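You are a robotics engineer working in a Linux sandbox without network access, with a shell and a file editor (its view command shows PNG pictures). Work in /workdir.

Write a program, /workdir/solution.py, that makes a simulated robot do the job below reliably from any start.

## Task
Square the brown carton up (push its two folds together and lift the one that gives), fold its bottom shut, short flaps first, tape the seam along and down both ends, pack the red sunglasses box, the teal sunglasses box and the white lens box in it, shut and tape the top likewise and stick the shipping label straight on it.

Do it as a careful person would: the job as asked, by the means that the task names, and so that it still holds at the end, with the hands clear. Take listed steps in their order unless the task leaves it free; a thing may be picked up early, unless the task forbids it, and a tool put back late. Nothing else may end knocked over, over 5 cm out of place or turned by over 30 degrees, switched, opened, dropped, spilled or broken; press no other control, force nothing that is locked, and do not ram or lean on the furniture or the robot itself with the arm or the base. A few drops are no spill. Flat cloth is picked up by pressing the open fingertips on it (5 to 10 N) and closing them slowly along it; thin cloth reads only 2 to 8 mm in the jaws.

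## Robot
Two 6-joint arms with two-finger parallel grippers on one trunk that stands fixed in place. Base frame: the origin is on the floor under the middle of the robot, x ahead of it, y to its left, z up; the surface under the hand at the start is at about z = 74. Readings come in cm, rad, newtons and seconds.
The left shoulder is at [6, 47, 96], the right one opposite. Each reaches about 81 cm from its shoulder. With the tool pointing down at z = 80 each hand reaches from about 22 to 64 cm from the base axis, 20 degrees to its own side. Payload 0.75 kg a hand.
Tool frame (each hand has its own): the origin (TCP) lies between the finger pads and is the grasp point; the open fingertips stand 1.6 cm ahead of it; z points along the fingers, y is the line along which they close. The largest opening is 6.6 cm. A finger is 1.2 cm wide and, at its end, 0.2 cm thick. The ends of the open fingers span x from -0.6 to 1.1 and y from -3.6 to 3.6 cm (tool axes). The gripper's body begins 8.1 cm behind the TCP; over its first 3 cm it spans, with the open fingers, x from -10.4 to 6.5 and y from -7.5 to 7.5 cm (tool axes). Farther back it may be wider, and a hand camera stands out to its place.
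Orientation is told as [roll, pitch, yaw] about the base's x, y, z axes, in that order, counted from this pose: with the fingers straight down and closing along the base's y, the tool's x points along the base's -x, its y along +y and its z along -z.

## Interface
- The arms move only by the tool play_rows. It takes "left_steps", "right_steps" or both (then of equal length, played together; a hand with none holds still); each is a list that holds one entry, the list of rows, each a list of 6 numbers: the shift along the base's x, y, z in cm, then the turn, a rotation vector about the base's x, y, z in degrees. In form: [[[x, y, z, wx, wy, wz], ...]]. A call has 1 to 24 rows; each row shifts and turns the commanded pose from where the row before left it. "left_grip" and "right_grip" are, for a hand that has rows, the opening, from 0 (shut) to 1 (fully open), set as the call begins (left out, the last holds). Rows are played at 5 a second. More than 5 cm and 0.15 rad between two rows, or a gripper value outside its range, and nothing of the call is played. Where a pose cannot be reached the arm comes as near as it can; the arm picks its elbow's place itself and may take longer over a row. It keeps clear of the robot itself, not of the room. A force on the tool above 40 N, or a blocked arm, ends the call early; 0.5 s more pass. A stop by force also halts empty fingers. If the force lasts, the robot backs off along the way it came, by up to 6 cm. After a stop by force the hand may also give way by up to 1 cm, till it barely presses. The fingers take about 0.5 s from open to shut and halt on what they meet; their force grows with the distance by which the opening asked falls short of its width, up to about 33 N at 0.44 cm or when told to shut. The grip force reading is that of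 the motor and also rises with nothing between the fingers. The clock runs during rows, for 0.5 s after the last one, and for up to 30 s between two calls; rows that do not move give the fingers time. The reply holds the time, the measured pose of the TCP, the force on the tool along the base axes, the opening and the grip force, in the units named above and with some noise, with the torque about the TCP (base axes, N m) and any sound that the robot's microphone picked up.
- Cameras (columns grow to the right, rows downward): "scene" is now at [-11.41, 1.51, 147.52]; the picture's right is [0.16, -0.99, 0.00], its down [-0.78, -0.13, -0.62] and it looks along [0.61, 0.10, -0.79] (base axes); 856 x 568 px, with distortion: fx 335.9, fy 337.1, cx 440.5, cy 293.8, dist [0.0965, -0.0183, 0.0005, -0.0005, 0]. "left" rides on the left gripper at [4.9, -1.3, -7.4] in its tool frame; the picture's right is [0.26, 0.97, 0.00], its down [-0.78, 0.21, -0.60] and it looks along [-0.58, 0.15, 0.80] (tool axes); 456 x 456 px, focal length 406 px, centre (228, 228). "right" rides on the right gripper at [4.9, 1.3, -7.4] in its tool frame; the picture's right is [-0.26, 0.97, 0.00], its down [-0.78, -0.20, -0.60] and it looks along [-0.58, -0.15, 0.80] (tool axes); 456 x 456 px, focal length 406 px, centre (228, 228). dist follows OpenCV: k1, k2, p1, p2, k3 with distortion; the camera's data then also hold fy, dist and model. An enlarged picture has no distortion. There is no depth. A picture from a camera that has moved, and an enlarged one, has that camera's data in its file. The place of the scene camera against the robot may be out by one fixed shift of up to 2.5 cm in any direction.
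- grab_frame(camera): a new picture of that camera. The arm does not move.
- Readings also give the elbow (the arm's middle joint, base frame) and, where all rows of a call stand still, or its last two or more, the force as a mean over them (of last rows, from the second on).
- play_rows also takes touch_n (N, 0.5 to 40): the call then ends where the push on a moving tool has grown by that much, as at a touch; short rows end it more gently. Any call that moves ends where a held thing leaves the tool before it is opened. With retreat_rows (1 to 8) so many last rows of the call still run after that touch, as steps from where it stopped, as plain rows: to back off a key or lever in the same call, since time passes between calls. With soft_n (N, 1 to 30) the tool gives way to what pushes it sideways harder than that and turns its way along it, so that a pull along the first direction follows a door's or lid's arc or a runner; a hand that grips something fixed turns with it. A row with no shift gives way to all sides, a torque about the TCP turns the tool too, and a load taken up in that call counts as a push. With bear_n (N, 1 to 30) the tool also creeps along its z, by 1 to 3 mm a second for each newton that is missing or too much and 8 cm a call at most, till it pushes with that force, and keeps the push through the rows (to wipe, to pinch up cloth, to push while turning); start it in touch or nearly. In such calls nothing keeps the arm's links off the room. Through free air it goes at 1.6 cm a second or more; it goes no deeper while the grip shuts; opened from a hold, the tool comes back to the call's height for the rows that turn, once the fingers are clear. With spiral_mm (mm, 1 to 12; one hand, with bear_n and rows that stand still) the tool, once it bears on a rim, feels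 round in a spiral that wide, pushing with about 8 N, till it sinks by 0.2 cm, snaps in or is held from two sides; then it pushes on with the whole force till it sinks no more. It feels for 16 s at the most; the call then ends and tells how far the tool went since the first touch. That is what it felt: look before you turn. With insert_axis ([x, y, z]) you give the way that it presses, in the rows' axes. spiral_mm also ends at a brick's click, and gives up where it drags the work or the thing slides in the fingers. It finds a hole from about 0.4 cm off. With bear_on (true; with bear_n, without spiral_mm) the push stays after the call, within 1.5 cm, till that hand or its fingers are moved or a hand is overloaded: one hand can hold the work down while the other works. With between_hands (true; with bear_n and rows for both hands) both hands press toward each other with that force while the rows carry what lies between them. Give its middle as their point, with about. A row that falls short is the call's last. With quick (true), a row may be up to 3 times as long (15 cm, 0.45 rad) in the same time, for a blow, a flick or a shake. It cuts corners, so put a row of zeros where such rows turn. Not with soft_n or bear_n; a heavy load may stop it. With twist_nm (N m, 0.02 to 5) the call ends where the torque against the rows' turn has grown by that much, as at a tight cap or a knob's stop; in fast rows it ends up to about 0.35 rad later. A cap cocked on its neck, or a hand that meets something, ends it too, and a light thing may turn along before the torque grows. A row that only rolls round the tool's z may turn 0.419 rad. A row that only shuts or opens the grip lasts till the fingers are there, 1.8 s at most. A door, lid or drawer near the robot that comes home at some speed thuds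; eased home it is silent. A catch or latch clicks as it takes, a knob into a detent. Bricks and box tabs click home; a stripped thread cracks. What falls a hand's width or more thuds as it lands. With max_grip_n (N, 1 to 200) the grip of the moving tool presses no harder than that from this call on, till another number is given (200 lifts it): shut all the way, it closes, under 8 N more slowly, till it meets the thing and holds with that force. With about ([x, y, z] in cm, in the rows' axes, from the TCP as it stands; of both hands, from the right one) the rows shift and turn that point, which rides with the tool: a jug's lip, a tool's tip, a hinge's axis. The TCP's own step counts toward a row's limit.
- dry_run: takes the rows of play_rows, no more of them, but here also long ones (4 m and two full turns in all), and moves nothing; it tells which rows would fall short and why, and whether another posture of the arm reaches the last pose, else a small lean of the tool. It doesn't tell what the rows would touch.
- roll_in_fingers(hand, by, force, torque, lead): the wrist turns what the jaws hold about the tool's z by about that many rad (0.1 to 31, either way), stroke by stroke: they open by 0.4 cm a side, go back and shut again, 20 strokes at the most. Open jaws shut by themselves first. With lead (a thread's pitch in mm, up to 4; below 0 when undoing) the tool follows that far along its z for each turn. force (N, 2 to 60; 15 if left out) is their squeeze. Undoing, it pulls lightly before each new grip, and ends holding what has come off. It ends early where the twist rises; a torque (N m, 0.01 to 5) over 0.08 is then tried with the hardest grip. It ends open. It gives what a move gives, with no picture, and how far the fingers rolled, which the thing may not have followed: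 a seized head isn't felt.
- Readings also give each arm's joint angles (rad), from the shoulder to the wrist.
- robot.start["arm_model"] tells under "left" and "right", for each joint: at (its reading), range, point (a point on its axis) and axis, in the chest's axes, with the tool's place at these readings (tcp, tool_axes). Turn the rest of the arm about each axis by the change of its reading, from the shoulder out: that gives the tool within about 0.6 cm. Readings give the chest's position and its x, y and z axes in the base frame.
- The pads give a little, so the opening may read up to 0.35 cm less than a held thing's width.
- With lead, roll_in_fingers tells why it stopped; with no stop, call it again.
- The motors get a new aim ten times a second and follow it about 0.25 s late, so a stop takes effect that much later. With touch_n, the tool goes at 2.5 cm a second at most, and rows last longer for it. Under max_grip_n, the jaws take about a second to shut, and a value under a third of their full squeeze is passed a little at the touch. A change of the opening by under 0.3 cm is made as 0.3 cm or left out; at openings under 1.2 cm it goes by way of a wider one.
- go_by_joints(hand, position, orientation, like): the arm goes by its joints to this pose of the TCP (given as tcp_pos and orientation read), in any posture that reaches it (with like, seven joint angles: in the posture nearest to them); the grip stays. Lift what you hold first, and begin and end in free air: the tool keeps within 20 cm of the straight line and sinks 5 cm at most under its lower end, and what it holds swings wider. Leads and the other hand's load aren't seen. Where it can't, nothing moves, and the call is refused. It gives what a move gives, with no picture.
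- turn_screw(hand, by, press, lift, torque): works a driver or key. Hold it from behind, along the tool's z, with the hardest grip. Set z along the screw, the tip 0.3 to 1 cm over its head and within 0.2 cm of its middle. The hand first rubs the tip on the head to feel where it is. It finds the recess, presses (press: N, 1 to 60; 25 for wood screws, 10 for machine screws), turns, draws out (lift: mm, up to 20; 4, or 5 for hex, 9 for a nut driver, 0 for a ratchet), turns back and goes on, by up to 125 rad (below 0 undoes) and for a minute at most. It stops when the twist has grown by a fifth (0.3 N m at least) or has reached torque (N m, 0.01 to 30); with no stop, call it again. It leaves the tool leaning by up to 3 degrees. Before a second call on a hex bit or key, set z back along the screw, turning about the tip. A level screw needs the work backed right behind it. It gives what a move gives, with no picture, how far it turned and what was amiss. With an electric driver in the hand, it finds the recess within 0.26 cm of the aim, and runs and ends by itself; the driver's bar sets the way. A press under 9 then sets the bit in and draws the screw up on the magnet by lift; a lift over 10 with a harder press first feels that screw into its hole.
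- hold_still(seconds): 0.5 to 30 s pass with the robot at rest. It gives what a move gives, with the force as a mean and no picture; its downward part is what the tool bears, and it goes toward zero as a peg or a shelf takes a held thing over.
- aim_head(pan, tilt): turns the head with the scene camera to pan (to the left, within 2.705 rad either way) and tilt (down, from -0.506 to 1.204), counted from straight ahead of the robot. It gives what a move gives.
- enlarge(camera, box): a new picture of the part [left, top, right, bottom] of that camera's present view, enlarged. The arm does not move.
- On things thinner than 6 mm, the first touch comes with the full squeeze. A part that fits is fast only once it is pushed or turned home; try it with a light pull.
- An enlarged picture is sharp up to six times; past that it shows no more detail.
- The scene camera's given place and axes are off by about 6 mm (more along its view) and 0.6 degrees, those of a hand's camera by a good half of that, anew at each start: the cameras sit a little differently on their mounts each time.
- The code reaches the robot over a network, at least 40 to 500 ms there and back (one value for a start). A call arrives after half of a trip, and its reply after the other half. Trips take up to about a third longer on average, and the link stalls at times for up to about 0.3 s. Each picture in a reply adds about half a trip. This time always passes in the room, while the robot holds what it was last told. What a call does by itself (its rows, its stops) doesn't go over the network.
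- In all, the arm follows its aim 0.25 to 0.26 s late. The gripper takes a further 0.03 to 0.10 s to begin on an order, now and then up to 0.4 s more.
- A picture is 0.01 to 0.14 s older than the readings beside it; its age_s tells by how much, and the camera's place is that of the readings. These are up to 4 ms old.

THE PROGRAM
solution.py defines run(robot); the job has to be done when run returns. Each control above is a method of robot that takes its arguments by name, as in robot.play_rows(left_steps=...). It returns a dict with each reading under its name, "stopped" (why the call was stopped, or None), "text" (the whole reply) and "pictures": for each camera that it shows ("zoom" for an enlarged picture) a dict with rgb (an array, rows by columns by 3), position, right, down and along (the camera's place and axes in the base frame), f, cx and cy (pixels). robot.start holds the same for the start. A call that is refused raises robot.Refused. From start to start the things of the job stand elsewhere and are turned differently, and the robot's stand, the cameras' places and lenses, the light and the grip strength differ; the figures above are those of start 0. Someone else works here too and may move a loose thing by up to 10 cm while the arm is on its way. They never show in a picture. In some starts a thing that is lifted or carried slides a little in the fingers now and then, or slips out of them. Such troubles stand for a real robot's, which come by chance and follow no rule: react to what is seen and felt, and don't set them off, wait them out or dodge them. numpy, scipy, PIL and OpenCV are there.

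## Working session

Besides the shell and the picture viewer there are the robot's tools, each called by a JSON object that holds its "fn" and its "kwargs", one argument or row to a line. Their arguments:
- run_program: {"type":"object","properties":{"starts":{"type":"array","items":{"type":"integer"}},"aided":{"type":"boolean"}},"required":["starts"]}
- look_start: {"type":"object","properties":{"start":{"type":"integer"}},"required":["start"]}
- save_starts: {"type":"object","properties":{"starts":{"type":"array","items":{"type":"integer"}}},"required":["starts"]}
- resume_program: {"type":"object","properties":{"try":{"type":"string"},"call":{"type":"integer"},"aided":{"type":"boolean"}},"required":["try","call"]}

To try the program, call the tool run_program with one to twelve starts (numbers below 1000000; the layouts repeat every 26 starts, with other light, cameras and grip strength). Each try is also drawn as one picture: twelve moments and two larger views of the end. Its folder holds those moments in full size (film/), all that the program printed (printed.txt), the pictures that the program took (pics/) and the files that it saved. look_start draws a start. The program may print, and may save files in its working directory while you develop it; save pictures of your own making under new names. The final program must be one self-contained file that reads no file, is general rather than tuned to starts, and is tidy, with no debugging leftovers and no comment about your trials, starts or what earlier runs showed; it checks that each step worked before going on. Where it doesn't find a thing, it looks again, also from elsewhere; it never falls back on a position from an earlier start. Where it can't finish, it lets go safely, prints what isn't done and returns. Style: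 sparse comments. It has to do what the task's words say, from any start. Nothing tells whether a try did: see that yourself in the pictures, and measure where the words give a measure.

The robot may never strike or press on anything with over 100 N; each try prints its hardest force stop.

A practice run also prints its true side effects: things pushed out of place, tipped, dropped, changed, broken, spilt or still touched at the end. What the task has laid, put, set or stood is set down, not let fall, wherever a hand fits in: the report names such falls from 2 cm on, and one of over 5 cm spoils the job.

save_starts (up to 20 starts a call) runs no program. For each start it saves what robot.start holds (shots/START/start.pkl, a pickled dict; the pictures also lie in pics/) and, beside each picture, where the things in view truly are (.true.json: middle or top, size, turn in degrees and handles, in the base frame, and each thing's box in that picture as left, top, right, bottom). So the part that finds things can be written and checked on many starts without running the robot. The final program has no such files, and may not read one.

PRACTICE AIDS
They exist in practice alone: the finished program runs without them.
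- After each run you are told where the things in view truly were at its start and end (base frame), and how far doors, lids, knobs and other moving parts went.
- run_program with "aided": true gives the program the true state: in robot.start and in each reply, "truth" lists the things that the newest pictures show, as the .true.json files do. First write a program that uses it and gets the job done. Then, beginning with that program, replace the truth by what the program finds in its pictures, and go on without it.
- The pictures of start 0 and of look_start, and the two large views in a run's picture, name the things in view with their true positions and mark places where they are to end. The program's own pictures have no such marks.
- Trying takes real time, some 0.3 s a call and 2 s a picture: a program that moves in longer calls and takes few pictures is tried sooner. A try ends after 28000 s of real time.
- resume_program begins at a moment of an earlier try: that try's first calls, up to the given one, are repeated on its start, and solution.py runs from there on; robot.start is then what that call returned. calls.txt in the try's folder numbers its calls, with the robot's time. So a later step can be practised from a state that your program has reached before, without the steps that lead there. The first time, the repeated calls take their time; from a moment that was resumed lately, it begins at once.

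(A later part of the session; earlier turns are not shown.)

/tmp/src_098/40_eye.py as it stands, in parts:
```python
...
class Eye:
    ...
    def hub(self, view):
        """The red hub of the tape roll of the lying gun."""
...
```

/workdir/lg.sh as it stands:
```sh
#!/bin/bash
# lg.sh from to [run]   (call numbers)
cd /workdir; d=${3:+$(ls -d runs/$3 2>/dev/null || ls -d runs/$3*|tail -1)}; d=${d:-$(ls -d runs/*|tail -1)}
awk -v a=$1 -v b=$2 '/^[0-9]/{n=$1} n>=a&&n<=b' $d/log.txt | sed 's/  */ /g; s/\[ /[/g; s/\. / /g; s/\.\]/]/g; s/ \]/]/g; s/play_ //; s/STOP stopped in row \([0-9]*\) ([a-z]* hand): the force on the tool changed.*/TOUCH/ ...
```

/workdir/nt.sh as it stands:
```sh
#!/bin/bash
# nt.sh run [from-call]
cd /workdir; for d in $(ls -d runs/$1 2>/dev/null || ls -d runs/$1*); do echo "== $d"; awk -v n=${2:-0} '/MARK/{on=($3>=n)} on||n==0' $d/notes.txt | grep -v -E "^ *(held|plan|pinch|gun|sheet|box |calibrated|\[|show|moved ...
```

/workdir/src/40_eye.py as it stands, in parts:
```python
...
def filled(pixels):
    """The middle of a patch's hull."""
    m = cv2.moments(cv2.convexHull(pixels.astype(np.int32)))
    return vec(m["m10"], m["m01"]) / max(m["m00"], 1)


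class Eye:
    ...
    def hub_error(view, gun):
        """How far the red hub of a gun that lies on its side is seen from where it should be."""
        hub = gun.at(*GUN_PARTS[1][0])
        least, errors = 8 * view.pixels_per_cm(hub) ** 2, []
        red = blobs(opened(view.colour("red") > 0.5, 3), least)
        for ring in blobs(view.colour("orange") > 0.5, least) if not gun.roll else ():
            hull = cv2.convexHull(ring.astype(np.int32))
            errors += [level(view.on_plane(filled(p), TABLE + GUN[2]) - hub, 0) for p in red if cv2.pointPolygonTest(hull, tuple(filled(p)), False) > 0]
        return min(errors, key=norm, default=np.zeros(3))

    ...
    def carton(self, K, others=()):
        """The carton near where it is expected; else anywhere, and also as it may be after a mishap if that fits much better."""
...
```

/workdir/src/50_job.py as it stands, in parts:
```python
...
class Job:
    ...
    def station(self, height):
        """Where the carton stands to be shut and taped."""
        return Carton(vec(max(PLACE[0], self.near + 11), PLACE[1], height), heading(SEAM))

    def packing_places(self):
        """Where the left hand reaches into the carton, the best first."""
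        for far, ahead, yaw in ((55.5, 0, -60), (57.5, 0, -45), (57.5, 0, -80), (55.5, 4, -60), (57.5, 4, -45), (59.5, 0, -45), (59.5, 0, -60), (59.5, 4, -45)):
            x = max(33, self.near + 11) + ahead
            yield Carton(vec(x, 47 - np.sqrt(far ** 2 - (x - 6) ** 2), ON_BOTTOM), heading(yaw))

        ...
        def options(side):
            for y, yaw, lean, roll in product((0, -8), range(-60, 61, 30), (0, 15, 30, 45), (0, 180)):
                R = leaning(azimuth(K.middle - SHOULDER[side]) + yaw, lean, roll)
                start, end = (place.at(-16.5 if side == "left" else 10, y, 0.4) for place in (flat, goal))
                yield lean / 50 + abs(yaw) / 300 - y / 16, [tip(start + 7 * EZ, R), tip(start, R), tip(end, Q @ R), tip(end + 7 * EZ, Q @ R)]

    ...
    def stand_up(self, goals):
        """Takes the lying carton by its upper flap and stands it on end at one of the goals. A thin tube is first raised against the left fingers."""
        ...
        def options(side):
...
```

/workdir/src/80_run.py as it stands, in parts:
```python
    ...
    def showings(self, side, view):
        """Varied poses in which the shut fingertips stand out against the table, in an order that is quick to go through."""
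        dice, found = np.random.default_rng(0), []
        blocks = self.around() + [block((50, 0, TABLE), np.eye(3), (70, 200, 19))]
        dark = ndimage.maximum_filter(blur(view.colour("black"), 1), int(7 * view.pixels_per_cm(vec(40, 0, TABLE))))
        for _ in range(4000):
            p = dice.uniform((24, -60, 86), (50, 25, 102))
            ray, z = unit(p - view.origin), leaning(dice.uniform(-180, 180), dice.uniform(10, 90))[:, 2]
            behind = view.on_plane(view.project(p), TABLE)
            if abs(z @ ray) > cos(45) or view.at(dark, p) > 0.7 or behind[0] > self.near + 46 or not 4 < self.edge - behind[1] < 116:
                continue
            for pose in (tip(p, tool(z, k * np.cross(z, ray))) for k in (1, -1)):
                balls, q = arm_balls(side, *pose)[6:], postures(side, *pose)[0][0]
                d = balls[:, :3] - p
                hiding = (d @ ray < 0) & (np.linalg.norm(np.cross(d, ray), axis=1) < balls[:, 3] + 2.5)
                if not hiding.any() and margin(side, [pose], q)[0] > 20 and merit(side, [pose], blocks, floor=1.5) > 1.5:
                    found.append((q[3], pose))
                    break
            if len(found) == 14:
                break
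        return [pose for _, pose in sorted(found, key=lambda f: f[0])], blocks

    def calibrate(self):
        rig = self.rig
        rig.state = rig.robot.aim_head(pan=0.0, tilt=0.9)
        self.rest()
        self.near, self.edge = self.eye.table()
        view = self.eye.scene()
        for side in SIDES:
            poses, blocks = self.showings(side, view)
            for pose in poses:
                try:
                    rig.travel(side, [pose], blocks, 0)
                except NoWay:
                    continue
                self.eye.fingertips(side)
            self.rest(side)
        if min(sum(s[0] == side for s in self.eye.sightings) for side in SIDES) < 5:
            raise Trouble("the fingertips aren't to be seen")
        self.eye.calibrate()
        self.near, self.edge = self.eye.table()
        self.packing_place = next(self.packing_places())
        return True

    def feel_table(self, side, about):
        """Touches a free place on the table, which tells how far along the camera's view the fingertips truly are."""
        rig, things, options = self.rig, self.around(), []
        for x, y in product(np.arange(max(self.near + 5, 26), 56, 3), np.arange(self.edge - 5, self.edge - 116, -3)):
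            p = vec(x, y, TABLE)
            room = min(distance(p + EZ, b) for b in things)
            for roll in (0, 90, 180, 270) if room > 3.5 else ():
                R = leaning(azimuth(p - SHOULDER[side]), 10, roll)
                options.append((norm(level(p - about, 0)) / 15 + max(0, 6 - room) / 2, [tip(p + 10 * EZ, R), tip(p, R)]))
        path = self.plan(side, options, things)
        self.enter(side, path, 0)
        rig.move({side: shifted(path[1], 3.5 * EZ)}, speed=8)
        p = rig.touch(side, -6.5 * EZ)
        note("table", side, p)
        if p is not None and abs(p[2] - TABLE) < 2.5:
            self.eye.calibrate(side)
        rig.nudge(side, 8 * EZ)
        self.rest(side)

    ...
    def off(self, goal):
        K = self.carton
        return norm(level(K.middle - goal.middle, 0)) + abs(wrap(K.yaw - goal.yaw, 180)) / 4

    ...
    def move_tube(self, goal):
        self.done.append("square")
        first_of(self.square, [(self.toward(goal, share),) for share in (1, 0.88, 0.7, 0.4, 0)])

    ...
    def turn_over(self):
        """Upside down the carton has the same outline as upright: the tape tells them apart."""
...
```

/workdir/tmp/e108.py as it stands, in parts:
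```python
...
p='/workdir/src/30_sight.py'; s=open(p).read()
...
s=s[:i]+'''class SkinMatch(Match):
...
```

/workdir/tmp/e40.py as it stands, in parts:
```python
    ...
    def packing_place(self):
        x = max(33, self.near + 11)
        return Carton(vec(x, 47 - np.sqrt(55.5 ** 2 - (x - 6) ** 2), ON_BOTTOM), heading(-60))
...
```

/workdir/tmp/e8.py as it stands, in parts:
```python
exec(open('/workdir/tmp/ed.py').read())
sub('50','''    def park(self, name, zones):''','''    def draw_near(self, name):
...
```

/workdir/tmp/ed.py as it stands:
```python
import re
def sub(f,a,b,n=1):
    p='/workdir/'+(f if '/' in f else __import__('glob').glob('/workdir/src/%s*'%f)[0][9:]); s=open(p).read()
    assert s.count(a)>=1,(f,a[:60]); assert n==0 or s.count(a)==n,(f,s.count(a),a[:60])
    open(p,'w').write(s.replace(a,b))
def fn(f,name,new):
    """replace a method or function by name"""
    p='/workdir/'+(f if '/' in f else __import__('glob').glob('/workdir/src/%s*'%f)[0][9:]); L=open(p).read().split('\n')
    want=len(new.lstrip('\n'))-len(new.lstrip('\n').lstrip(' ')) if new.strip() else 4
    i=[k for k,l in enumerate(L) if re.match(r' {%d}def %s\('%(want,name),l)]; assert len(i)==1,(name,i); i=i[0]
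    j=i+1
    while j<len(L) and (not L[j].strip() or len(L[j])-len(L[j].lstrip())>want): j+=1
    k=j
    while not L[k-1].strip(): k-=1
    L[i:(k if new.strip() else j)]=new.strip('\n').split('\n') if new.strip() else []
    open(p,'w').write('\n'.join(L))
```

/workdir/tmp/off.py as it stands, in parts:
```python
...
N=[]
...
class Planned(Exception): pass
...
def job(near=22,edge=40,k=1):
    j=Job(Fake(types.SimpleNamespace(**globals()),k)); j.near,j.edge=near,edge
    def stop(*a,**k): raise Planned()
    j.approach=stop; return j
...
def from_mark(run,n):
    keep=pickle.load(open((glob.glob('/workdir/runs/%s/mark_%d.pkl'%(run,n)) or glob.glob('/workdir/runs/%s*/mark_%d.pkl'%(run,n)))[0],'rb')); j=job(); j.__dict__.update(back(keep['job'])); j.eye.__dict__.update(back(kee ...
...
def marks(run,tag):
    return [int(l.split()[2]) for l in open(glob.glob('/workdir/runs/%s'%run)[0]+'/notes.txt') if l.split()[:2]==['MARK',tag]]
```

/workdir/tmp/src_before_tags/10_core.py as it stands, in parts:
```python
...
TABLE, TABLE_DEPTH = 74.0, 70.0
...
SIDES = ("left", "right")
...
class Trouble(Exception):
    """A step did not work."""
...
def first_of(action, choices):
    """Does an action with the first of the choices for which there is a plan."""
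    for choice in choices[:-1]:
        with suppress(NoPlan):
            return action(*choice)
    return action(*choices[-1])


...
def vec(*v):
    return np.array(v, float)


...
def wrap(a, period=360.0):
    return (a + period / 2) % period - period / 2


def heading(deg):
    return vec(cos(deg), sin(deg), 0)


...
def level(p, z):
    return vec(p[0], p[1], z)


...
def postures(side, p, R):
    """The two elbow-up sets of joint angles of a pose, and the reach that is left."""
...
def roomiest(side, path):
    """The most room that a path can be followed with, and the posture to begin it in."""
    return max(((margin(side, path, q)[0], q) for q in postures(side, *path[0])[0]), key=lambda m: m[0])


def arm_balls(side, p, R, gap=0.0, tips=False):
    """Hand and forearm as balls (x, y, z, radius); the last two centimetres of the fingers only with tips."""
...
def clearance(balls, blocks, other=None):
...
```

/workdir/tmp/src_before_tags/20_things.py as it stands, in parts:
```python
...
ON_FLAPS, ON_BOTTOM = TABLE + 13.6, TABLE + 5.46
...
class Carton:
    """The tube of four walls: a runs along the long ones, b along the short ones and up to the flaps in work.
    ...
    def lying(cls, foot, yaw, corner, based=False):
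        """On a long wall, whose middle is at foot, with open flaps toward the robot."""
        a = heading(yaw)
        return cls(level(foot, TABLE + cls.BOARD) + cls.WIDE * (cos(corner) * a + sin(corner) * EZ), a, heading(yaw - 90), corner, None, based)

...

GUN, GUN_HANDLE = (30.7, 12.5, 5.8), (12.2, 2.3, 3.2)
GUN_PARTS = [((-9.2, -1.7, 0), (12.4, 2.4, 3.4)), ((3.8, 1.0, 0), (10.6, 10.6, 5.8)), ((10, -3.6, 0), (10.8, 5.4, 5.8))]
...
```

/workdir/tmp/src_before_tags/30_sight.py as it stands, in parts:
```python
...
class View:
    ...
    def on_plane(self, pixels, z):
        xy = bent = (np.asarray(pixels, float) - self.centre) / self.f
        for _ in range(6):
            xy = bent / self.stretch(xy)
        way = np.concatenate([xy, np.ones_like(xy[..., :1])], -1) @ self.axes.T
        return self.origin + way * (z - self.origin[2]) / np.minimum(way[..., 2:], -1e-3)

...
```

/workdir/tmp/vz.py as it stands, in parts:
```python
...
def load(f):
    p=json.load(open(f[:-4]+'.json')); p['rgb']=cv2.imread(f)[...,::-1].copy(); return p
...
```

```bash
cd /workdir && python3 - <<'E'
exec(open('/workdir/tmp/ed.py').read())
sub('40','''        """How far the red hub of a gun that lies on its side is seen from where it should be."""''','''        """How far the red hub of a gun that lies on its side is seen from where it should be. Part of its rim is enough."""''')
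sub('40','''            errors += [level(view.on_plane(filled(p), TABLE + GUN[2]) - hub, 0) for p in red if cv2.pointPolygonTest(hull, tuple(filled(p)), False) > 0]
''','''            for patch in (p for p in red if cv2.pointPolygonTest(hull, tuple(filled(p)), False) > 0):
                rim = view.on_plane(cv2.convexHull(patch.astype(np.int32))[:, 0], TABLE + GUN[2])[:, :2]
                middle = least_squares(lambda c: np.hypot(*(rim - c).T) - GUN_HUB, rim.mean(0), loss="soft_l1", f_scale=0.1).x
                errors.append(level(middle - hub[:2], 0))
''')
sub('20','GUN, GUN_HANDLE = (30.7, 12.5, 5.8), (12.2, 2.3, 3.2)','GUN, GUN_HANDLE, GUN_HUB = (30.7, 12.5, 5.8), (12.2, 2.3, 3.2), 3.6')
sub('80','if p is not None and abs(p[2] - TABLE) < 2.5:','if p is not None and abs(p[2] - TABLE) < 3:')
sub('80','''dice, found = np.random.default_rng(0), []''','''dice, found = np.random.default_rng(len(self.eye.sightings)), []''')
sub('80','''        if min(sum(s[0] == side for s in self.eye.sightings) for side in SIDES) < 5:
            raise Trouble("the fingertips aren't to be seen")
        self.eye.calibrate()
''','''        self.eye.calibrate()
        if min(sum(s[0] == side for s in self.eye.sightings) for side in SIDES) < 6:
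            raise Trouble("the fingertips aren't to be seen")
''')
E
sed -n 471,535p src/50_job.py; sed -n 131,291p src/80_run.py
```

```text
        K, rig = self.carton, self.rig
        a, n, out, thin = K.a, K.up, 5.8, K.corner < 65
        foot = K.foot + thin * min(0.0, (rig.tip("left") - K.foot) @ a + 12.5) * a
        high = TABLE + (30.5 if thin else 26.5)
        crowded = [2 * any(distance(item.outline(), b).min() < 1 for item in self.items.values() for b in goal.blocks()) for goal in goals]
        options = []
        for goal, dip, aside, k, along in product(goals, range(12, 70, 8), range(-15, 61, 15), (1, -1), (-5,) if thin else (0, 4, 8)):
            flat = tool(turn(EZ, aside) @ -n, k * EZ)

            def held(t, dip, rise=0.0):
                crease = Carton.lying(foot, K.yaw, t).on_flap("long", 1, 0, 0, along) + (rise - 0.2) * EZ
                return crease + out * (cos(dip) * n + sin(dip) * EZ), turn(a, -dip) @ flat

            grip, R = K.on_flap("long", 1, 0, out, along) - 0.2 * EZ, turn(a, -dip) @ flat
            grip[2] = max(grip[2], TABLE + 1.2 - 1.6 * R[2, 2] + 3.6 * abs(R[2, 1]) + 0.55 * abs(R[2, 0]))
            stood = goal.on_flap("long", 1, 0, out, along), goal.axes @ K.axes.T @ flat
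            raising = [held(36, (dip + 16) / 2), held(50, 16), held(65, 12, 0.5), held(84, 12, 1)] if thin else [held(K.corner, dip)]
            lifted = shifted(raising[-1], 5 * EZ + 8 * thin * a)
            drift = 0.3 * (stood[0] - lifted[0])
            swung = level(lifted[0] + drift - thin * (drift @ a) * a, high), turn(a, -50) @ flat
            path = [(grip + 4.6 * n + 7 * EZ, R), (grip + 4.6 * n, R), (grip, R), held(K.corner, dip), *raising,
                    lifted, swung, (level(stood[0], high), stood[1]), shifted(stood, 2.5 * EZ), stood]
            body = clearance(arm_balls("right", *path[1], OPEN)[6:], K.blocks())
            cost = dip / 16 + abs(aside) / 120 + along / 15 + goals.index(goal) / 4 + 2 * max(0, 0.6 - body) + crowded[goals.index(goal)]
            options.append((cost, path, goal))
        path, goal = self.plan("right", options, self.around("carton"), OPEN)
        self.approach({"right": path}, OPEN)
        rig.move({"right": path[1]}, speed=7)
        rig.settle("right", path[1][0])
        lag = rig.aim["right"][0] - path[1][0]
        rig.move({"right": shifted(path[2], lag)}, speed=5)
        self.eye.show("before pinch")
        self.pinch({"right": shifted(path[3], lag)})
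        if thin:
            rig.move({"right": path[4:-5]}, speed=6)
            rig.wait(3)
            self.eye.show("raised")
            rig.move({"left": [shifted(rig.aim["left"], 1.5 * EZ - a), shifted(rig.aim["left"], 10 * EZ - 8 * a)], "right": path[-5]})
            self.rest("left")
        rig.move({"right": path[-5:-2]}, speed=10, turning=25)
        self.eye.show("hanging")
        rig.move({"right": path[-2]}, speed=6)
        rig.touch("right", -4.5 * EZ)
        self.eye.show("standing")
        rig.grip("right", 3.0)
        rig.move({"right": backed(rig.aim["right"], 7)})
        self.carton = goal

    # ------------------------------------------------------------ the flaps

    def ends(self, kind, K=None):
        """Which of two opposite flaps falls to which hand."""
        K = K or self.carton
        k = max((-1, 1), key=lambda k: K.hinge(kind, k)[0][1] - 0.3 * K.hinge(kind, k)[0][0])
        return {"left": (kind, k), "right": (kind, -k)}

    def pair(self, options, blocks, gap):
        """Paths for both hands that keep clear of each other; options gives those of one hand."""
        plans = []
        for first, second in (SIDES, SIDES[::-1]):
            one = choose(first, options(first), blocks, gap)
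            two = choose(second, options(second), blocks, gap, [arm_balls(first, *pose, gap) for pose in one[1]])
            plans.append((min(one[0], two[0]), {first: one[1:], second: two[1:]}))
            if plans[-1][0] > 0.8:
                break
            self.press_long()
        else:
            return True

    def tape(self):
        K = self.look()
        stroke, cramped, self.cramped = Stroke(self.eye, K), self.cramped, False
        (top, ends), goal, strokes = self.tape_seen(stroke), self.station(K.middle[2]), self.done.count("stroke")
        if top.all() and (ends.all() or ends[:, :2].all() and strokes >= 3 or strokes >= 5):
            if not ends[:, :2].all():
                self.undone.append("tape down both ends")
            self.taped += 1
            return True
        if self.done[-1:] == ["stroke"] and top.sum() > 6:
            self.bare += ~ends.all(axis=1)
            self.done.append("check")
        if K.sealed and top.sum() < 4:
            K.flaps = dict(zip(FLAPS, (86.0, 86.0, 55.0, 55.0)))
            return False
        cramped |= roomiest("right", stroke.path())[0] < 10 or postures("right", *stroke.path()[-2])[1] < 2.5
        if self.off(goal) > 2 and (cramped or K.middle[0] < self.near + (8.5 if K.based else 9.5)):
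            return self.shift(goal)
        self.rest()
        self.find_gun()
        try:
            self.take_gun()
        except NoPlan:
            return self.fetch_gun()
        self.lay_tape(stroke)
        self.done.append("stroke")
        self.return_gun()

    def tidy(self):
        self.look()
        return not self.gun_astray() or self.fetch_gun()

    def turn_over(self):
        """Upside down the carton has the same outline as upright: the tape tells them apart."""
        K, P, W = self.look(), self.packing_place, self.station(ON_BOTTOM)
        if K.lies:
            return self.stand_up([Carton(P.middle + t * (W.middle - P.middle), heading(P.yaw + t * wrap(W.yaw - P.yaw, 180))) for t in (0, 0.3, 0.6, 1)])
        inverted = Carton(level(K.middle, ON_FLAPS), K.a, EZ, K.corner, dict.fromkeys(FLAPS, 90.0))
        self.carton = inverted if self.eye.taped_over(inverted) else K if K.based else Carton(level(K.middle, ON_BOTTOM), K.a)
        self.seen = [self.carton]
        if self.carton.based:
            return True
        try:
            first_of(self.tip_over, [(vec(max(40, self.near + 11) + x, y, 0), yaw) for x, y, yaw in ((0, -15, -45), (0, -15, -54), (-2, -16, K.yaw))])
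        except NoPlan:
            self.shift(self.station(ON_FLAPS))

    def fill(self):
        K = self.look()
        if set(BOXES) - set(self.items):
            self.packed |= self.eye.inside(self.peek("left", K.middle, far=28), K) - set(self.items)
            self.rest()
        missing = [name for name in BOXES if name not in self.packed]
        if not missing:
            return True
        if self.off(self.packing_place) > 3 and self.done[-2:] != ["square"] * 2:
            return self.move_tube(self.packing_place)
        try:
            self.find_boxes(missing)
        except Trouble:
            unseen = self.lowered - self.packed - set(self.items)
            if not unseen:
                raise
            self.packed |= unseen
            return False
        self.done.append("pack")
        try:
            self.pack(missing[0], LANES[missing[0]])
        except NoPlan:
            try:
                self.park(missing[0], [self.work_zone()])
            except NoPlan:
                if not self.give_way(missing[0], missing):
                    raise
                self.move_tube(self.packing_place)

    def stick(self):
        K = self.look()
        label = self.eye.label_on(K)
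        if label:
            self.rub_label(label)
            if abs(wrap(label.yaw - K.yaw, 90)) > 8:
                self.undone.append("stick the label on straight")
            return True
        held = self.label_hold is not None and self.label_in_hand()
        if not held:
            self.rest()
            self.find_label()
            try:
                self.take_label()
            except NoPlan:
                return self.shift(Carton(K.middle - 4 * EY, K.a))
            held = self.label_in_hand()
        if not held:
            raise Trouble("the label isn't in the hand")
        self.lay_label(*held)

    def let_go(self):
        """Puts back what the hands hold and takes them away."""
        rig = self.rig
        for side in SIDES:
            with suppress(Trouble, rig.robot.Refused):
                if len(rig.load[side]) and 1 < rig.gap(side) < OPEN - 0.5:
                    rig.nudge(side, 8 * EZ, speed=5)
                    self.put_back(side)
            if rig.load[side] is not LABEL_BALLS:
                with suppress(Trouble):
                    rig.grip(side, max(3.0, min(OPEN, rig.gap(side) + 2)))
                rig.load[side] = NO_LOAD
        self.rest()

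    def put_back(self, side):
        if self.source[side] is None:
            return self.return_gun()
        self.enter(side, [shifted(self.source[side], 7 * EZ), self.source[side]])
        self.set_down(side, self.source[side])
        self.rig.nudge(side, 8 * EZ)

    def persist(self, step, rounds):
        troubles, self.done = 0, []
        for _ in range(rounds):
            try:
                mark(self, step.__name__)
                if step():
                    return
            except (Trouble, self.rig.robot.Refused) as trouble:
                print("%s: %s" % (step.__name__, trouble))
                note("TROUBLE", self.rig.robot.n, trouble)
                troubles, self.cramped = troubles + 1, isinstance(trouble, NoWay)
                with suppress(Trouble, self.rig.robot.Refused):
                    self.let_go()
                if troubles > 6:
                    raise
        raise Trouble("it doesn't come right")

    def steps(self):
        return [("find the hands in the camera's view", self.calibrate, 2), ("make room for the work", self.prepare, 16), ("square the carton up", self.stand, 8),
                ("fold the bottom shut", self.shut, 14), ("tape the bottom", self.tape, 14), ("put the tape gun back", self.tidy, 7),
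                ("turn the carton over", self.turn_over, 10), ("pack the boxes", self.fill, 14),
                ("fold the top shut", self.shut, 14), ("tape the top", self.tape, 14), ("put the tape gun back", self.tidy, 7),
                ("stick the label on", self.stick, 6)]

    def work(self):
        """Does the steps in their order, and gives what isn't done. Only the gun's return can be left for later."""
        steps, failed = self.steps(), {}
        for i, (what, step, rounds) in enumerate(steps):
            try:
                self.persist(step, rounds)
                failed.pop(what, None)
            except (Trouble, self.rig.robot.Refused) as trouble:
                failed[what] = "%s (%s)" % (what, trouble)
                if step != self.tidy:
                    failed.update({later: later for later, _, _ in steps[i + 1:]})
                    break
        with suppress(Trouble, self.rig.robot.Refused):
            self.let_go()
        return self.undone + list(failed.values())
```

```bash
cd /workdir && sed -n 178,252p src/60_tape.py; python3 tmp/pp.py 2 760 110.73:748 110.73:775 110.82:580 110.82:500; W=150 ./nt.sh 110_start82 400 | cut -c1-170 | head -30
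```

```text
        view, end, depths = self.eye.zoom(stroke.origin, 20), Carton.LONG + Carton.BOARD, (1.4, 3.1, 5)
        top = self.eye.tape_on_top(view, [stroke.place(x, 0, 0) for x in range(-11, 12, 2)], across)
        ends = np.zeros((2, 3), bool)
        if top.sum() > 6:
            ends[1] = self.eye.tape_on_wall(view, [stroke.place(end, 0, -z) for z in depths], across)
            view = self.peek("right", stroke.place(-end, 0, -2), unit(EZ - way), 24)
            ends[0] = self.eye.tape_on_wall(view, [stroke.place(-end, 0, -z) for z in depths], across)
        note("tape", top.astype(int), *ends.astype(int))
        return top, ends

    # ------------------------------------------------------------ moving the shut carton

    def clasp(self, steps, swings=(0,), lifting=True):
        """Takes the carton by its ends, between two finger pads to lift it or four fingertips to slide it, and leads it through the steps.

        Each gives the point between the hands, the carton's turn about the upright and the part of the hands' roll."""
        K, rig, ends = self.carton, self.rig, self.ends("short")
        axis = np.cross(EZ, K.b * np.sign(K.b[0]))

        def options(side):
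            _, u, _ = K.hinge(*ends[side])
            for first, swing, lean, q in product(range(-60, 16, 15), swings, (50,) if lifting else (35, 28, 22), (1, -1)):
                R = tool(sin(lean) * u - cos(lean) * EZ, q * (cos(lean) * u + sin(lean) * EZ if lifting else np.cross(EZ, u)))
                path = []
                for p, yaw, part in steps:
                    S = turn(EZ, yaw) @ turn(axis, first + part * swing) @ R
                    path.append(tip(p - 12.36 * turn(EZ, yaw) @ u + lifting * OPEN / 2 * q * S[:, 1], S))
                cost = (swings[0] - swing) / 50 + abs(first + 0.4 * swings[0]) / 100 + (50 - lean) / 50
                ready = [shifted(path[0], 4 * EZ - 5.5 * u), shifted(path[0], -2.5 * u)]
                yield cost, ready + path + [shifted(path[-1], -4.5 * turn(EZ, yaw) @ u)], u

        plan = self.pair(options, self.around("carton"), OPEN)
        paths, inward = ({s: plan[s][i] for s in SIDES} for i in (0, 1))
        self.approach(paths, OPEN)
        rig.move({s: paths[s][1] for s in SIDES}, speed=6)
        for s in SIDES:
            rig.settle(s, paths[s][1][0])
        spans = []
        while len(spans) < 3 or spans[-3] - spans[-1] > 0.5 or spans[-1] > 2.5:
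            if spans and spans[-1] < 5 and min(-rig.force(s) @ inward[s] for s in SIDES) > 19:
                break
            if len(spans) > 10:
                raise Trouble("the carton isn't between the hands")
            rig.move({s: shifted(rig.aim[s], (0.5 if spans else 1.5) * inward[s]) for s in SIDES}, speed=3)
            spans.append(sum((paths[s][2][0] - rig.pose(s)[0]) @ inward[s] for s in SIDES))
        lag = {s: rig.aim[s][0] - paths[s][2][0] for s in SIDES}
        for i, (_, yaw, _) in enumerate(steps[1:] + steps[-1:]):
            rig.move({s: shifted(paths[s][3 + i], turn(EZ, yaw) @ lag[s]) for s in SIDES}, speed=4, turning=15)
            self.eye.show("clasp %d" % i, K.middle, 24)
        rig.move({s: [shifted(rig.aim[s], z * EZ - 3 * turn(EZ, steps[-1][1]) @ inward[s]) for z in (3, 7)] for s in SIDES})

    def shift(self, goal):
        """Slides the carton along on its bottom, or carries it while it stands on its flaps."""
        K = self.carton
        start, end, yaw = K.top - 3 * EZ, goal.top - 3 * EZ, wrap(goal.yaw - K.yaw, 180)
        if K.based:
            self.clasp([(start, 0, 0), (end, yaw, 0)], lifting=False)
        else:
            self.clasp([(start, 0, 0), (start + 2.5 * EZ, 0, 0), (end + 2.5 * EZ, yaw, 0), (end, yaw, 0)])
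        self.carton = Carton(goal.middle, heading(K.yaw + yaw), EZ, K.corner, K.flaps)

    def tip_over(self, place, yaw):
        """Lifts the carton by a top corner of each end and rolls it onto its side, where it then lies at about this place and turn."""
        K = self.carton
        twist, back = wrap(yaw - K.yaw, 180), K.b * np.sign(K.b[0])
        away = turn(EZ, twist) @ back
        axis, edge = np.cross(EZ, away), level(place, TABLE) - 9.6 * away
        start = K.top - 6.3 * back - 2.3 * EZ
        over = [edge + turn(axis, t - 90) @ (16.8 * away + 15.2 * EZ) for t in (32, 45, 60, 76, 90)]
        steps = [(start, 0, 0), (start + 4 * EZ, 0, 0.25), (level((start + over[0]) / 2, over[0][2] + 1.5), twist / 2, 0.6), (over[0] + 1.5 * EZ, twist, 1)]
        self.clasp(steps + [(p, twist, 1) for p in over[1:]], (75, 60, 45, 30))
        self.carton = Carton.lying(edge + 13.6 * away, azimuth(away) - 90, 90, True)
== runs/110_start82
@410 LOOK 415 z88 [35.3 -14.5 -38.4 88.2 84.3 87.6 41.6 34.6] | truth None None {}
 pair 2.0
@423 LOOK 426 z88 [35.8 -14.2 -38.9 89.3 87.3 90.4 53.5 51.7] | truth None None {}
@426 LOOK 429 z88 [35.9 -14.1 -38.6 88.4 87.2 89.5 54.6 53.1] | truth None None {}
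 tape [0 0 0 0 0 0 0 0 0 0 0 0] [0 0 0] [0 0 0]
 gap gun 2.22
 TROUBLE 451 stopped in row 14 (right hand): the held thing left the tool; the commanded pose is now the measured one
@460 LOOK 463 z88 [39.3 -10.4 -48.8 88.4 90 90 90 90] | truth None None {}
 tape [0 0 0 0 0 0 0 0 0 0 0 0] [0 0 0] [0 0 0]
@464 LOOK 467 z88 [39.6 -10.4 -49.9 90.6 85.7 86.1 56.9 54.4] | truth None None {}
 tape [0 0 0 0 0 0 0 0 0 0 0 0] [0 0 0] [0 0 0]
 pair 2.0
@483 LOOK 487 z88 [37.6 -16 -35.9 90.1 85.8 87.9 52.9 52] | truth None None {}
 tape [0 0 0 0 0 0 0 0 0 0 0 0] [0 0 0] [0 0 0]
 TROUBLE 495 the right arm finds no way to work there
@500 LOOK 503 z88 [37.5 -16 -35.9 89.2 83.7 85.9 52.9 51.1] | truth None None {}
 tape [0 0 0 0 0 0 0 0 0 0 0 0] [0 0 0] [0 0 0]
 TROUBLE 511 the right arm finds no way to work there
@516 LOOK 519 z88 [37.5 -16.1 -36.5 90.9 85 88.2 52.2 50.3] | truth None None {}
 tape [0 0 0 0 0 0 0 0 0 0 0 0] [0 0 0] [0 0 0]
 TROUBLE 527 the right arm finds no way to work there
@532 LOOK 535 z88 [37.6 -16 -35.6 90.8 83.4 85.3 51.5 51.3] | truth None None {}
 tape [0 0 0 0 0 0 0 0 0 0 0 0] [0 0 0] [0 0 0]
 TROUBLE 543 the right arm finds no way to work there
@548 LOOK 551 z88 [37.6 -16 -35.4 89.3 85.6 85.6 49.6 51.5] | truth None None {}
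 tape [0 0 0 0 0 0 0 0 0 0 0 0] [0 0 0] [0 0 0]
 TROUBLE 559 the right arm finds no way to work there
@564 LOOK 567 z88 [37.6 -16 -35.5 90.5 84.7 84.9 49.6 51.3] | truth None None {}
 tape [0 0 0 0 0 0 0 0 0 0 0 0] [0 0 0] [0 0 0]
```

View /workdir/tmp/m.png

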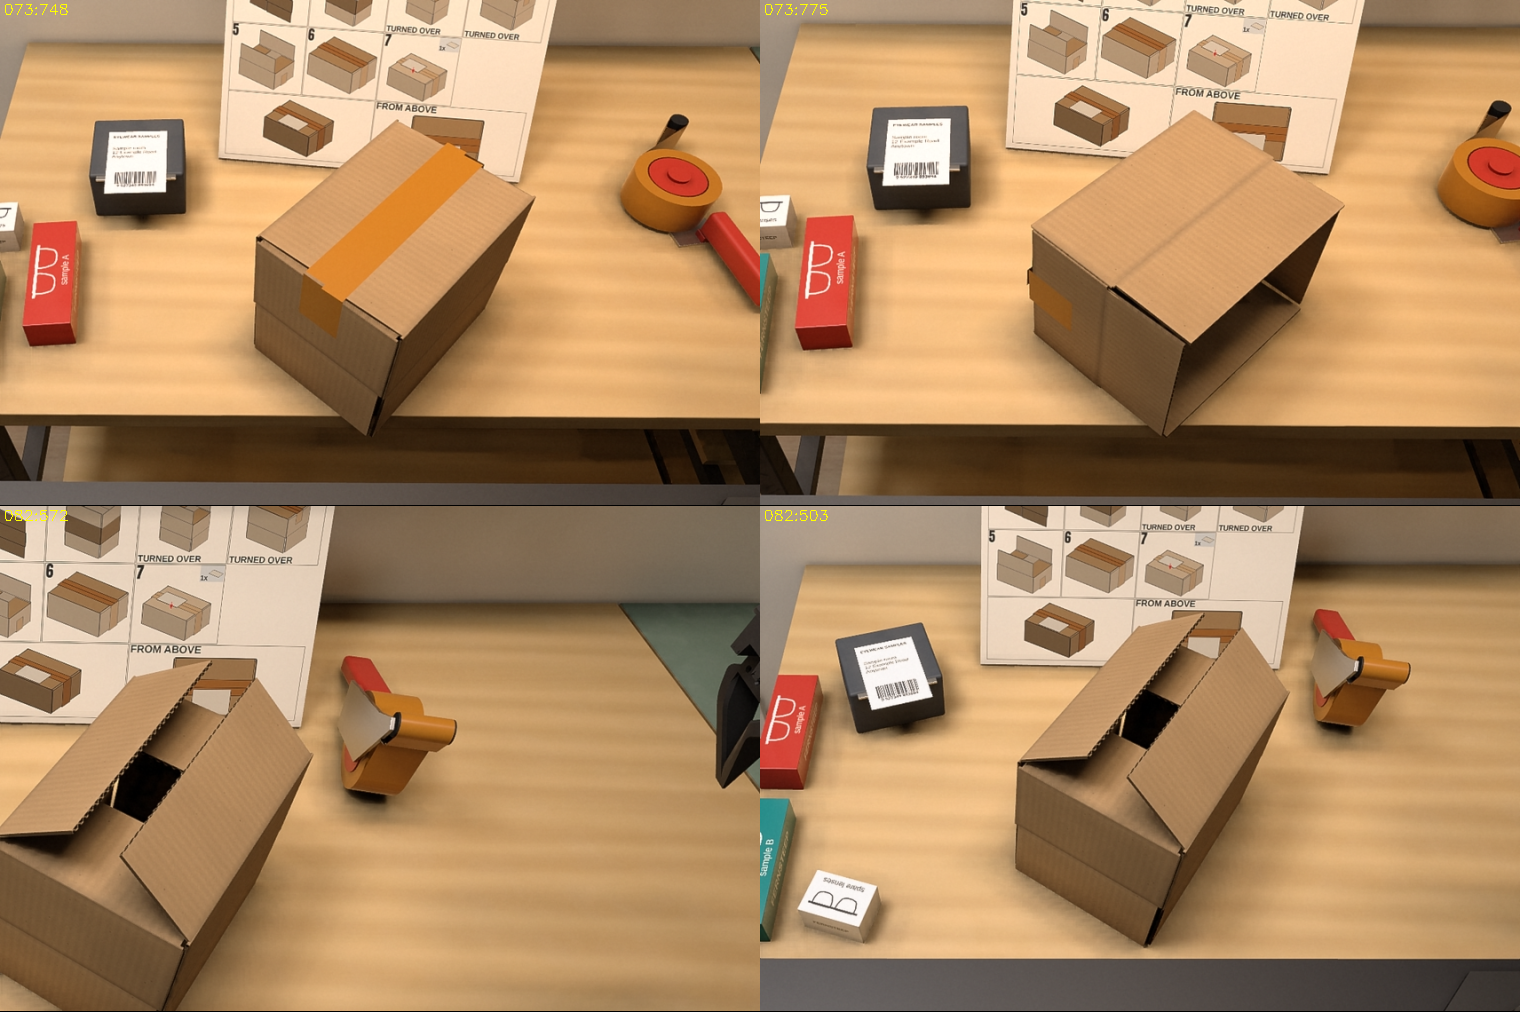

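```bash
cd /workdir && W=140 ./lg.sh 436 460 110_start82 | grep -v enlar | cut -c1-150; grep "^   gun" runs/110_start82/notes.txt | tail -3 | cut -c1-140; grep -h "left the tool" runs/1[01]*/notes.txt | grep "right hand" | wc -l; grep -h "gap gun" runs/10[5-9]*/notes.txt runs/110*/notes.txt | wc -l; grep "left the tool" runs/10[5-9]*/notes.txt runs/110*/notes.txt | grep "right hand" | cut -c1-90
```

```text
436 R d[16.5 -13.5 -22.8] tip[44.5 -65.6 83.6] F[-0 0 1] g4.6 
437 R d[-0 0 -2] tip[44.5 -65.6 81.7] F[1 -1 2] g4.6 
438 {touch_n: 9} R d[-0.1 0.1 -7] tip[44 -65.2 74.4] F[-1 0 1] g4.6 
440 R d[0.4 -0.4 0.4] tip[44.2 -65.4 74.5] F[-2 2 1] g4.6 
441 {right_grip: 0.0, max_grip_n: 200} R d[0 -0 0] tip[44.3 -65.5 74.6] F[-2 1 -1] g2.2 
442 R d[0.1 -0.2 15] tip[44.3 -65.6 87.4] F[0 -0 -7] g2.2 
443 {left_grip: 1.0} L d[0 0 -0] tip[27.7 51 106] F[1 0 1] g6.6 
444 L d[17.1 -31.1 0.7] tip[45.1 20.1 106.5] F[-4 3 -2] g6.6 
445 L d[-15.4 -29.9 -5.1] tip[30 -10.1 100.9] F[-2 7 -3] g6.6 
446 L d[0 0.1 -6] tip[30.2 -10.5 95.3] F[1 -5 6] g6.6 
447 {left_grip: 0.61} L d[0 0 -2.5] tip[30.2 -10.5 93.3] F[1 -2 6] g4.0 
448 {left_grip: 0.45} L d[0 0 -2.7] tip[30 -10.7 92.8] F[-3 1 19] g3.0 
450 R d[4.6 11.1 10.8] tip[49.2 -54.9 98.2] F[-0 -0 -6] g2.2 
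451 R d[-2.9 11.6 12.4] tip[48.9 -48.1 106] F[-0 1 -0] g0.0 STOP stopped in row 14 (right hand): the held thing left the tool
452 {left_grip: 0.76} L d[0 -0 0] tip[30.1 -10.8 93] F[-1 3 5] g5.0 
453 {right_grip: 0.45} R d[0 -0 -0] tip[48.9 -48.1 106] F[-2 0 -0] g3.0 
454 L d[-0 -0 2.5] tip[30.1 -10.9 94.6] F[-0 2 1] g5.0 
455 L d[-0 -0 2.5] tip[30 -10.9 97.1] F[-1 3 -1] g5.0 
456 L d[13.8 44.9 8.5] tip[44.1 34.1 106.4] F[4 -1 1] g5.0 
457 L d[-15.5 16.5 0.2] tip[28.1 50.9 107.5] F[2 0 2] g5.0 
458 go_by {hand: left} L d[0 0 0] tip[28 51.1 106] F[2 0 2] g5.0 
459 R d[-21.1 -3.6 0.7] tip[27.7 -52.6 106.6] F[3 -1 2] g3.0 
460 go_by {hand: right} R d[0 0 0] tip[27.3 -52.6 106] F[2 0 2] g3.0 
MARK tape
   gun [ 60.93 -46.13  78.92] 168.1 -90 20.6 [(6, 0.33), (47, 0.51), (22, 0.25), (2, 0.02), (10, 0.14)]
   gun [ 60.19 -46.14  78.92] 167.7 -90 20.6 [(-22, -0.69), (86, 0.49), (-6, -0.03), (66, 0.29), (-24, -0.13)]
   gun [ 60.3  -46.55  78.92] 170.1 -90 20.6 [(-66, -0.25), (83, 0.44), (-3, -0.02), (67, 0.29), (-30, -0.22)]
12
139
runs/105_start34/notes.txt:   TROUBLE 1392 stopped in row 16 (right hand): the held thing 
runs/105_start42/notes.txt:   TROUBLE 601 stopped in row 17 (right hand): the held thing l
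runs/105_start47/notes.txt:   TROUBLE 951 stopped in row 13 (right hand): the held thing l
runs/107_start42/notes.txt:   TROUBLE make stopped in row 18 (right hand): the held thing 
runs/110_start76/notes.txt:   TROUBLE 1278 stopped in row 6 (right hand): the held thing l
runs/110_start82/notes.txt:   TROUBLE 451 stopped in row 14 (right hand): the held thing l
```

```bash
cd /workdir && cat > tmp/s5.py <<'E'
exec(open('/workdir/tmp/off.py').read())
np.set_printoptions(precision=1)
j=from_mark('110_start73',779); print(j.near,j.edge,j.carton.middle,j.carton.yaw,j.packing_place.middle,j.packing_place.yaw,{k:(v.centre,v.yaw) for k,v in j.items.items()})
K,P,W=j.carton,j.packing_place,j.station(ON_BOTTOM)
goals=[Carton(P.middle + t * (W.middle - P.middle), heading(P.yaw + t * wrap(W.yaw - P.yaw, 180))) for t in (0, 0.3, 0.6, 1)]
def plan(side,options,blocks,gap=0,others=None):
    res=[]
    for c,path,goal in options[::3]:
        cl=[clearance(arm_balls(side,*p,gap),blocks) for p in path]; sp=[postures(side,*p)[1] for p in path]
        res.append((min(min(cl),min(sp)-0.4,roomiest(side,path)[0]/10),c,np.array(cl),np.array(sp),roomiest(side,path)[0],path))
    for r in sorted(res,key=lambda r:-r[0])[:4]: print(round(r[0],2),round(r[1],2),r[2],r[3],round(r[4]),r[5][2][0],r[5][2][1][:,2])
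    raise Planned()
j.plan=plan
try: j.stand_up(goals)
except Planned: pass
import json
for d in sorted(glob.glob('/workdir/shots/*'),key=lambda s:int(s.split('/')[-1]))[:26]:
    for f in glob.glob(d+'/**/*scene*.true.json',recursive=True)[:1]:
        T=json.load(open(f)); T=T if isinstance(T,list) else T.get('things',T)
        for t in T:
            if 'leaflet' in t['name']: print(d.split('/')[-1],t.get('middle'),t.get('size'),t.get('turned',t.get('turn')),end=' | ')
E
python3 tmp/s5.py; grep -h "carton leaflet" runs/1[01]*/printed.txt | head -2; ls tmp/*.py | tr '\n' ' '
```

```text
31.25 35.5 [ 45.6 -12.6  82.9] -45.87478364471838 [42.2  2.4 79.5] -45.0 {'feeder': (array([63.7, 13.3, 77.8]), 2.4712320357342237), 'teal': (array([41. , 31.3, 76.1]), 4.37002704645273), 'white': (array([55.8, 31.9, 76. ]), 94.47879538401605), 'red': (array([46.9, 22.6, 76.1]), 4.977986583010056), 'gun': (array([ 57.9, -58.1,  76.9]), 8.63835685054596)}
-0.59 1.62 [ 6.2  4.9  8.2  8.8  8.8 10.  21.6 18.  18.1 16.6] [41.3 42.4 37.9 37.7 37.7 37.  21.7 -0.2  2.4  3. ] -6 [ 37.8 -20.2  91.5] [ 0.9  0.5 -0.2]
-0.59 2.12 [ 8.3  5.8  9.4 10.2 10.2 12.1 21.6 18.  18.1 16.6] [39.6 41.6 37.1 36.4 36.4 35.1 21.6 -0.2  2.4  3. ] -6 [ 37.8 -20.2  91.5] [ 0.8  0.4 -0.3]
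-0.59 2.62 [10.8  7.2 10.1 12.2 12.2 14.6 21.7 18.  18.1 16.6] [37.5 40.1 35.6 34.3 34.3 32.5 21.4 -0.2  2.4  3. ] -6 [ 37.8 -20.2  91.5] [ 0.8  0.4 -0.5]
-0.59 3.12 [13.4  8.8 11.  14.  14.  17.3 21.7 18.  18.1 16.6] [35.1 38.1 33.7 31.6 31.6 29.5 21.1 -0.2  2.4  3. ] -6 [ 37.8 -20.2  91.5] [ 0.7  0.4 -0.6]
2 None [42.0, 19.3, 26.5] None | 3 None [42.0, 19.3, 26.5] None | 4 None [42.0, 19.3, 26.5] None | 6 None [42.0, 19.3, 26.5] None | 8 None [42.0, 19.3, 26.5] None | tmp/c1.py tmp/c2.py tmp/col.py tmp/col2.py tmp/dev.py tmp/e.py tmp/e1.py tmp/e101.py tmp/e102.py tmp/e103.py tmp/e104.py tmp/e105.py tmp/e106.py tmp/e107.py tmp/e108.py tmp/e2.py tmp/e3.py tmp/e4.py tmp/e40.py tmp/e5.py tmp/e6.py tmp/e7.py tmp/e8.py tmp/ed.py tmp/edges.py tmp/f1.py tmp/f2.py tmp/fake.py tmp/fr.py tmp/g1.py tmp/g10.py tmp/g11.py tmp/g12.py tmp/g13.py tmp/g14.py tmp/g15.py tmp/g16.py tmp/g2.py tmp/g3.py tmp/g4.py tmp/g5.py tmp/g6.py tmp/g7.py tmp/g8.py tmp/g9.py tmp/h1.py tmp/h2.py tmp/h3.py tmp/h4.py tmp/h5.py tmp/h6.py tmp/k1.py tmp/k2.py tmp/k3.py tmp/lay.py tmp/lint.py tmp/m1.py tmp/m2.py tmp/mont.py tmp/o1.py tmp/o2.py tmp/o3.py tmp/off.py tmp/off1.py tmp/off2.py tmp/off3.py tmp/off4.py tmp/off5.py tmp/off6.py tmp/off7.py tmp/p4.py tmp/p5.py tmp/p6.py tmp/plan1.py tmp/plan2.py tmp/plan3.py tmp/pp.py tmp/r1.py tmp/rec.py tmp/s1.py tmp/s2.py tmp/s3.py tmp/s4.py tmp/s5.py tmp/s6.py tmp/s7.py tmp/t.py tmp/t1.py tmp/t2.py tmp/t3.py tmp/v1.py tmp/v2.py tmp/v3.py tmp/v4.py tmp/v5.py tmp/v6.py tmp/v7.py tmp/vz.py 
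```

```bash
cd /workdir && python3 - <<'E'
exec(open('/workdir/tmp/ed.py').read())
sub('80','''            return self.stand_up([Carton(P.middle + t * (W.middle - P.middle), heading(P.yaw + t * wrap(W.yaw - P.yaw, 180))) for t in (0, 0.3, 0.6, 1)])
''','''            goals = [Carton(P.middle + t * (W.middle - P.middle), heading(P.yaw + t * wrap(W.yaw - P.yaw, 180))) for t in (0, 0.3, 0.6, 1)]
            nearer = [Carton(W.middle - d, heading(yaw)) for d, yaw in product((vec(1, 3, 0), vec(2, 6, 0)), (W.yaw, W.yaw - 25))]
            return first_of(self.stand_up, [(goals,), (nearer,)])
''')
E
grep -n "^PLACE\|SEAM =" src/*.py; cat > tmp/s8.py <<'E'
exec(open('/workdir/tmp/off.py').read())
import pickle
nears=[]
for d in sorted(glob.glob('/workdir/runs/10[58]_*')+glob.glob('/workdir/runs/110_*')):
    try: nears.append(from_mark(d.split('/')[-1],marks(d.split('/')[-1],'prepare')[0]).near)
    except Exception: pass
print(sorted(nears))
rng=np.random.default_rng(1)
for near in (29,31,33):
  for i in range(4):
    j=job(near,36); j.packing_place=list(j.packing_places())[[0,1,2,3][i]]; j.taped=1
    x=max(40,near+11); K=Carton.lying(vec(0,0,TABLE),-45+rng.uniform(-12,12),90,True)
    K=Carton.lying(K.foot+level(vec(x+3.4,-12.5,0)+rng.uniform(-2,3,3)-K.middle,0),K.yaw,90,True); j.carton=K; j.look=lambda:K
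    got=[]
    pl=j.plan
    def plan(*a,**k):
        r=pl(*a,**k); got.append(r); return r
    j.plan=plan
    try: j.turn_over(); 
    except Planned: 
        g=got[-1][1]; print(near,K.middle,round(K.yaw),'ok',N[-1][2],g.middle,round(g.yaw),end=' ')
        j.carton=g; N.clear(); shares=[]
        sq=j.square
        def square(goal): shares.append(goal.middle); return sq(goal)
        j.square=square
        try: j.move_tube(j.packing_place)
        except Planned: print('then',shares[-1],j.packing_place.middle,N[-1][1])
        except NoPlan: print('then NO')
    except NoPlan: print(near,K.middle,round(K.yaw),'NO')
E
time python3 tmp/s8.py
```

```text
src/20_things.py:8:PLACE, SEAM = vec(38.5, -15.8, 0), 142.0
[20.0, 20.0, 20.0, 20.0, 20.5, 20.5, 20.75, 20.75, 20.75, 20.75, 21.0, 21.25, 23.5, 24.5, 24.75, 24.75, 25.0, 25.0, 25.25, 25.25, 25.5, 25.5, 25.75, 25.75, 25.75, 25.75, 26.0, 26.0, 26.0, 26.25, 26.5, 26.5, 29.75, 30.0, 30.25, 31.25]
29 [ 46.2 -13.8  82.9] -45 ok 0.78 [ 40.  -15.8  79.5] -38 then [40.   3.1 79.5] [40.   3.1 79.5] 2.0
29 [ 43.5 -10.4  82.9] -50 ok 0.78 [ 40.  -15.8  79.5] -38 then [40.   0.6 79.5] [40.   0.6 79.5] 2.0
29 [ 41.5 -10.7  82.9] -44 ok 2.0 [40.   0.6 79.5] -80 then [40.   0.6 79.5] [40.   0.6 79.5] 2.0
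29 [ 45.3 -13.   82.9] -49 ok 0.78 [ 40.  -15.8  79.5] -38 then [44.   6.5 79.5] [44.   6.5 79.5] 2.0
31 [ 45.4 -13.5  82.9] -54 ok 2.0 [ 41.  -18.8  79.5] 142 then [42.   4.8 79.5] [42.   4.8 79.5] 1.72
31 [ 44.8 -12.1  82.9] -39 ok 2.0 [ 41.  -18.8  79.5] 117 then [42.   2.2 79.5] [42.   2.2 79.5] 0.06
31 [ 47.  -11.8  82.9] -34 ok 1.54 [42.   2.2 79.5] -80 then [42.   2.2 79.5] [42.   2.2 79.5] 2.0
31 [ 48.2 -11.9  82.9] -53 ok 2.0 [ 41.  -18.8  79.5] 142 then [46.   8.5 79.5] [46.   8.5 79.5] 1.72
33 [ 49.3 -11.4  82.9] -42 ok 2.0 [ 43.  -18.8  79.5] 117 then NO
33 [ 48.  -12.2  82.9] -56 ok 2.0 [ 43.  -18.8  79.5] 142 then [44.   3.8 79.5] [44.   3.8 79.5] 1.88
33 [ 49.7 -11.5  82.9] -42 ok 0.38 [44.   3.8 79.5] -80 then [44.   3.8 79.5] [44.   3.8 79.5] 2.0
33 [ 47.9 -11.9  82.9] -37 ok 2.0 [ 43.  -18.8  79.5] 142 then [48.  10.7 79.5] [48.  10.7 79.5] 1.88
real	0m33.736s
user	0m33.440s
sys	0m0.076s
```

```bash
cd /workdir && python3 - <<'E'
exec(open('/workdir/tmp/ed.py').read())
sub('80','''            nearer = [Carton(W.middle - d, heading(yaw)) for d, yaw in product((vec(1, 3, 0), vec(2, 6, 0)), (W.yaw, W.yaw - 25))]
            return first_of(self.stand_up, [(goals,), (nearer,)])
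''','''            return first_of(self.stand_up, [(goals,), ([Carton(W.middle - t * vec(1, 2, 0), goals[-1].a) for t in (1, 2, 3)],)])
''')
E
time python3 tmp/s8.py | tail -9; python3 - <<'E'
import json,glob,re
for d in sorted(glob.glob('/workdir/shots/*'),key=lambda s:int(s.split('/')[-1])):
    for f in glob.glob(d+'/**/*scene*.true.json',recursive=True)[:1]:
        T=json.load(open(f)); T=T if isinstance(T,list) else T.get('things',T)
        for t in T:
            if 'leaflet' in t['name']: print(d.split('/')[-1],t)
E
```

```text
29 [ 45.3 -13.   82.9] -49 ok 0.78 [ 40.  -15.8  79.5] -38 then [44.   6.5 79.5] [44.   6.5 79.5] 2.0
31 [ 45.4 -13.5  82.9] -54 ok 2.0 [ 40.  -19.8  79.5] -38 then [42.   4.8 79.5] [42.   4.8 79.5] 2.0
31 [ 44.8 -12.1  82.9] -39 ok 2.0 [ 39.  -21.8  79.5] -38 then [42.   2.2 79.5] [42.   2.2 79.5] 2.0
31 [ 47.  -11.8  82.9] -34 ok 1.54 [42.   2.2 79.5] -80 then [42.   2.2 79.5] [42.   2.2 79.5] 2.0
31 [ 48.2 -11.9  82.9] -53 ok 2.0 [ 40.  -19.8  79.5] -38 then [46.   8.5 79.5] [46.   8.5 79.5] 2.0
33 [ 49.3 -11.4  82.9] -42 ok 1.96 [ 41.  -21.8  79.5] -38 then [44.   6.5 79.5] [44.   6.5 79.5] 1.51
33 [ 48.  -12.2  82.9] -56 ok 2.0 [ 42.  -19.8  79.5] -38 then [44.   3.8 79.5] [44.   3.8 79.5] 2.0
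33 [ 49.7 -11.5  82.9] -42 ok 0.38 [44.   3.8 79.5] -80 then [44.   3.8 79.5] [44.   3.8 79.5] 2.0
33 [ 47.9 -11.9  82.9] -37 ok 2.0 [ 41.  -21.8  79.5] -38 then [48.  10.7 79.5] [48.  10.7 79.5] 1.51
2 {'name': 'carton leaflet', 'centre': [79.6, -33.8, 87.3], 'size': [42.0, 19.3, 26.5], 'yaw': -94.0, 'tilt': 0, 'foot_top_z': [74.0, 100.5], 'box': [530, 202, 712, 335]}
3 {'name': 'carton leaflet', 'centre': [76.3, -23.7, 87.3], 'size': [42.0, 19.3, 26.5], 'yaw': -88.0, 'tilt': 0, 'foot_top_z': [74.0, 100.5], 'box': [447, 127, 629, 255]}
4 {'name': 'carton leaflet', 'centre': [75.2, -19.5, 87.3], 'size': [42.0, 19.3, 26.5], 'yaw': -91.0, 'tilt': 0, 'foot_top_z': [74.0, 100.5], 'box': [329, 185, 478, 306]}
6 {'name': 'carton leaflet', 'centre': [75.2, -10.9, 87.3], 'size': [42.0, 19.3, 26.5], 'yaw': -84.0, 'tilt': 0, 'foot_top_z': [74.0, 100.5], 'box': [480, 63, 690, 216]}
8 {'name': 'carton leaflet', 'centre': [77.4, -37.8, 87.3], 'size': [42.0, 19.3, 26.5], 'yaw': -91.0, 'tilt': 0, 'foot_top_z': [74.0, 100.5], 'box': [439, 167, 585, 285]}
real	0m28.604s
user	0m28.334s
sys	0m0.105s
```

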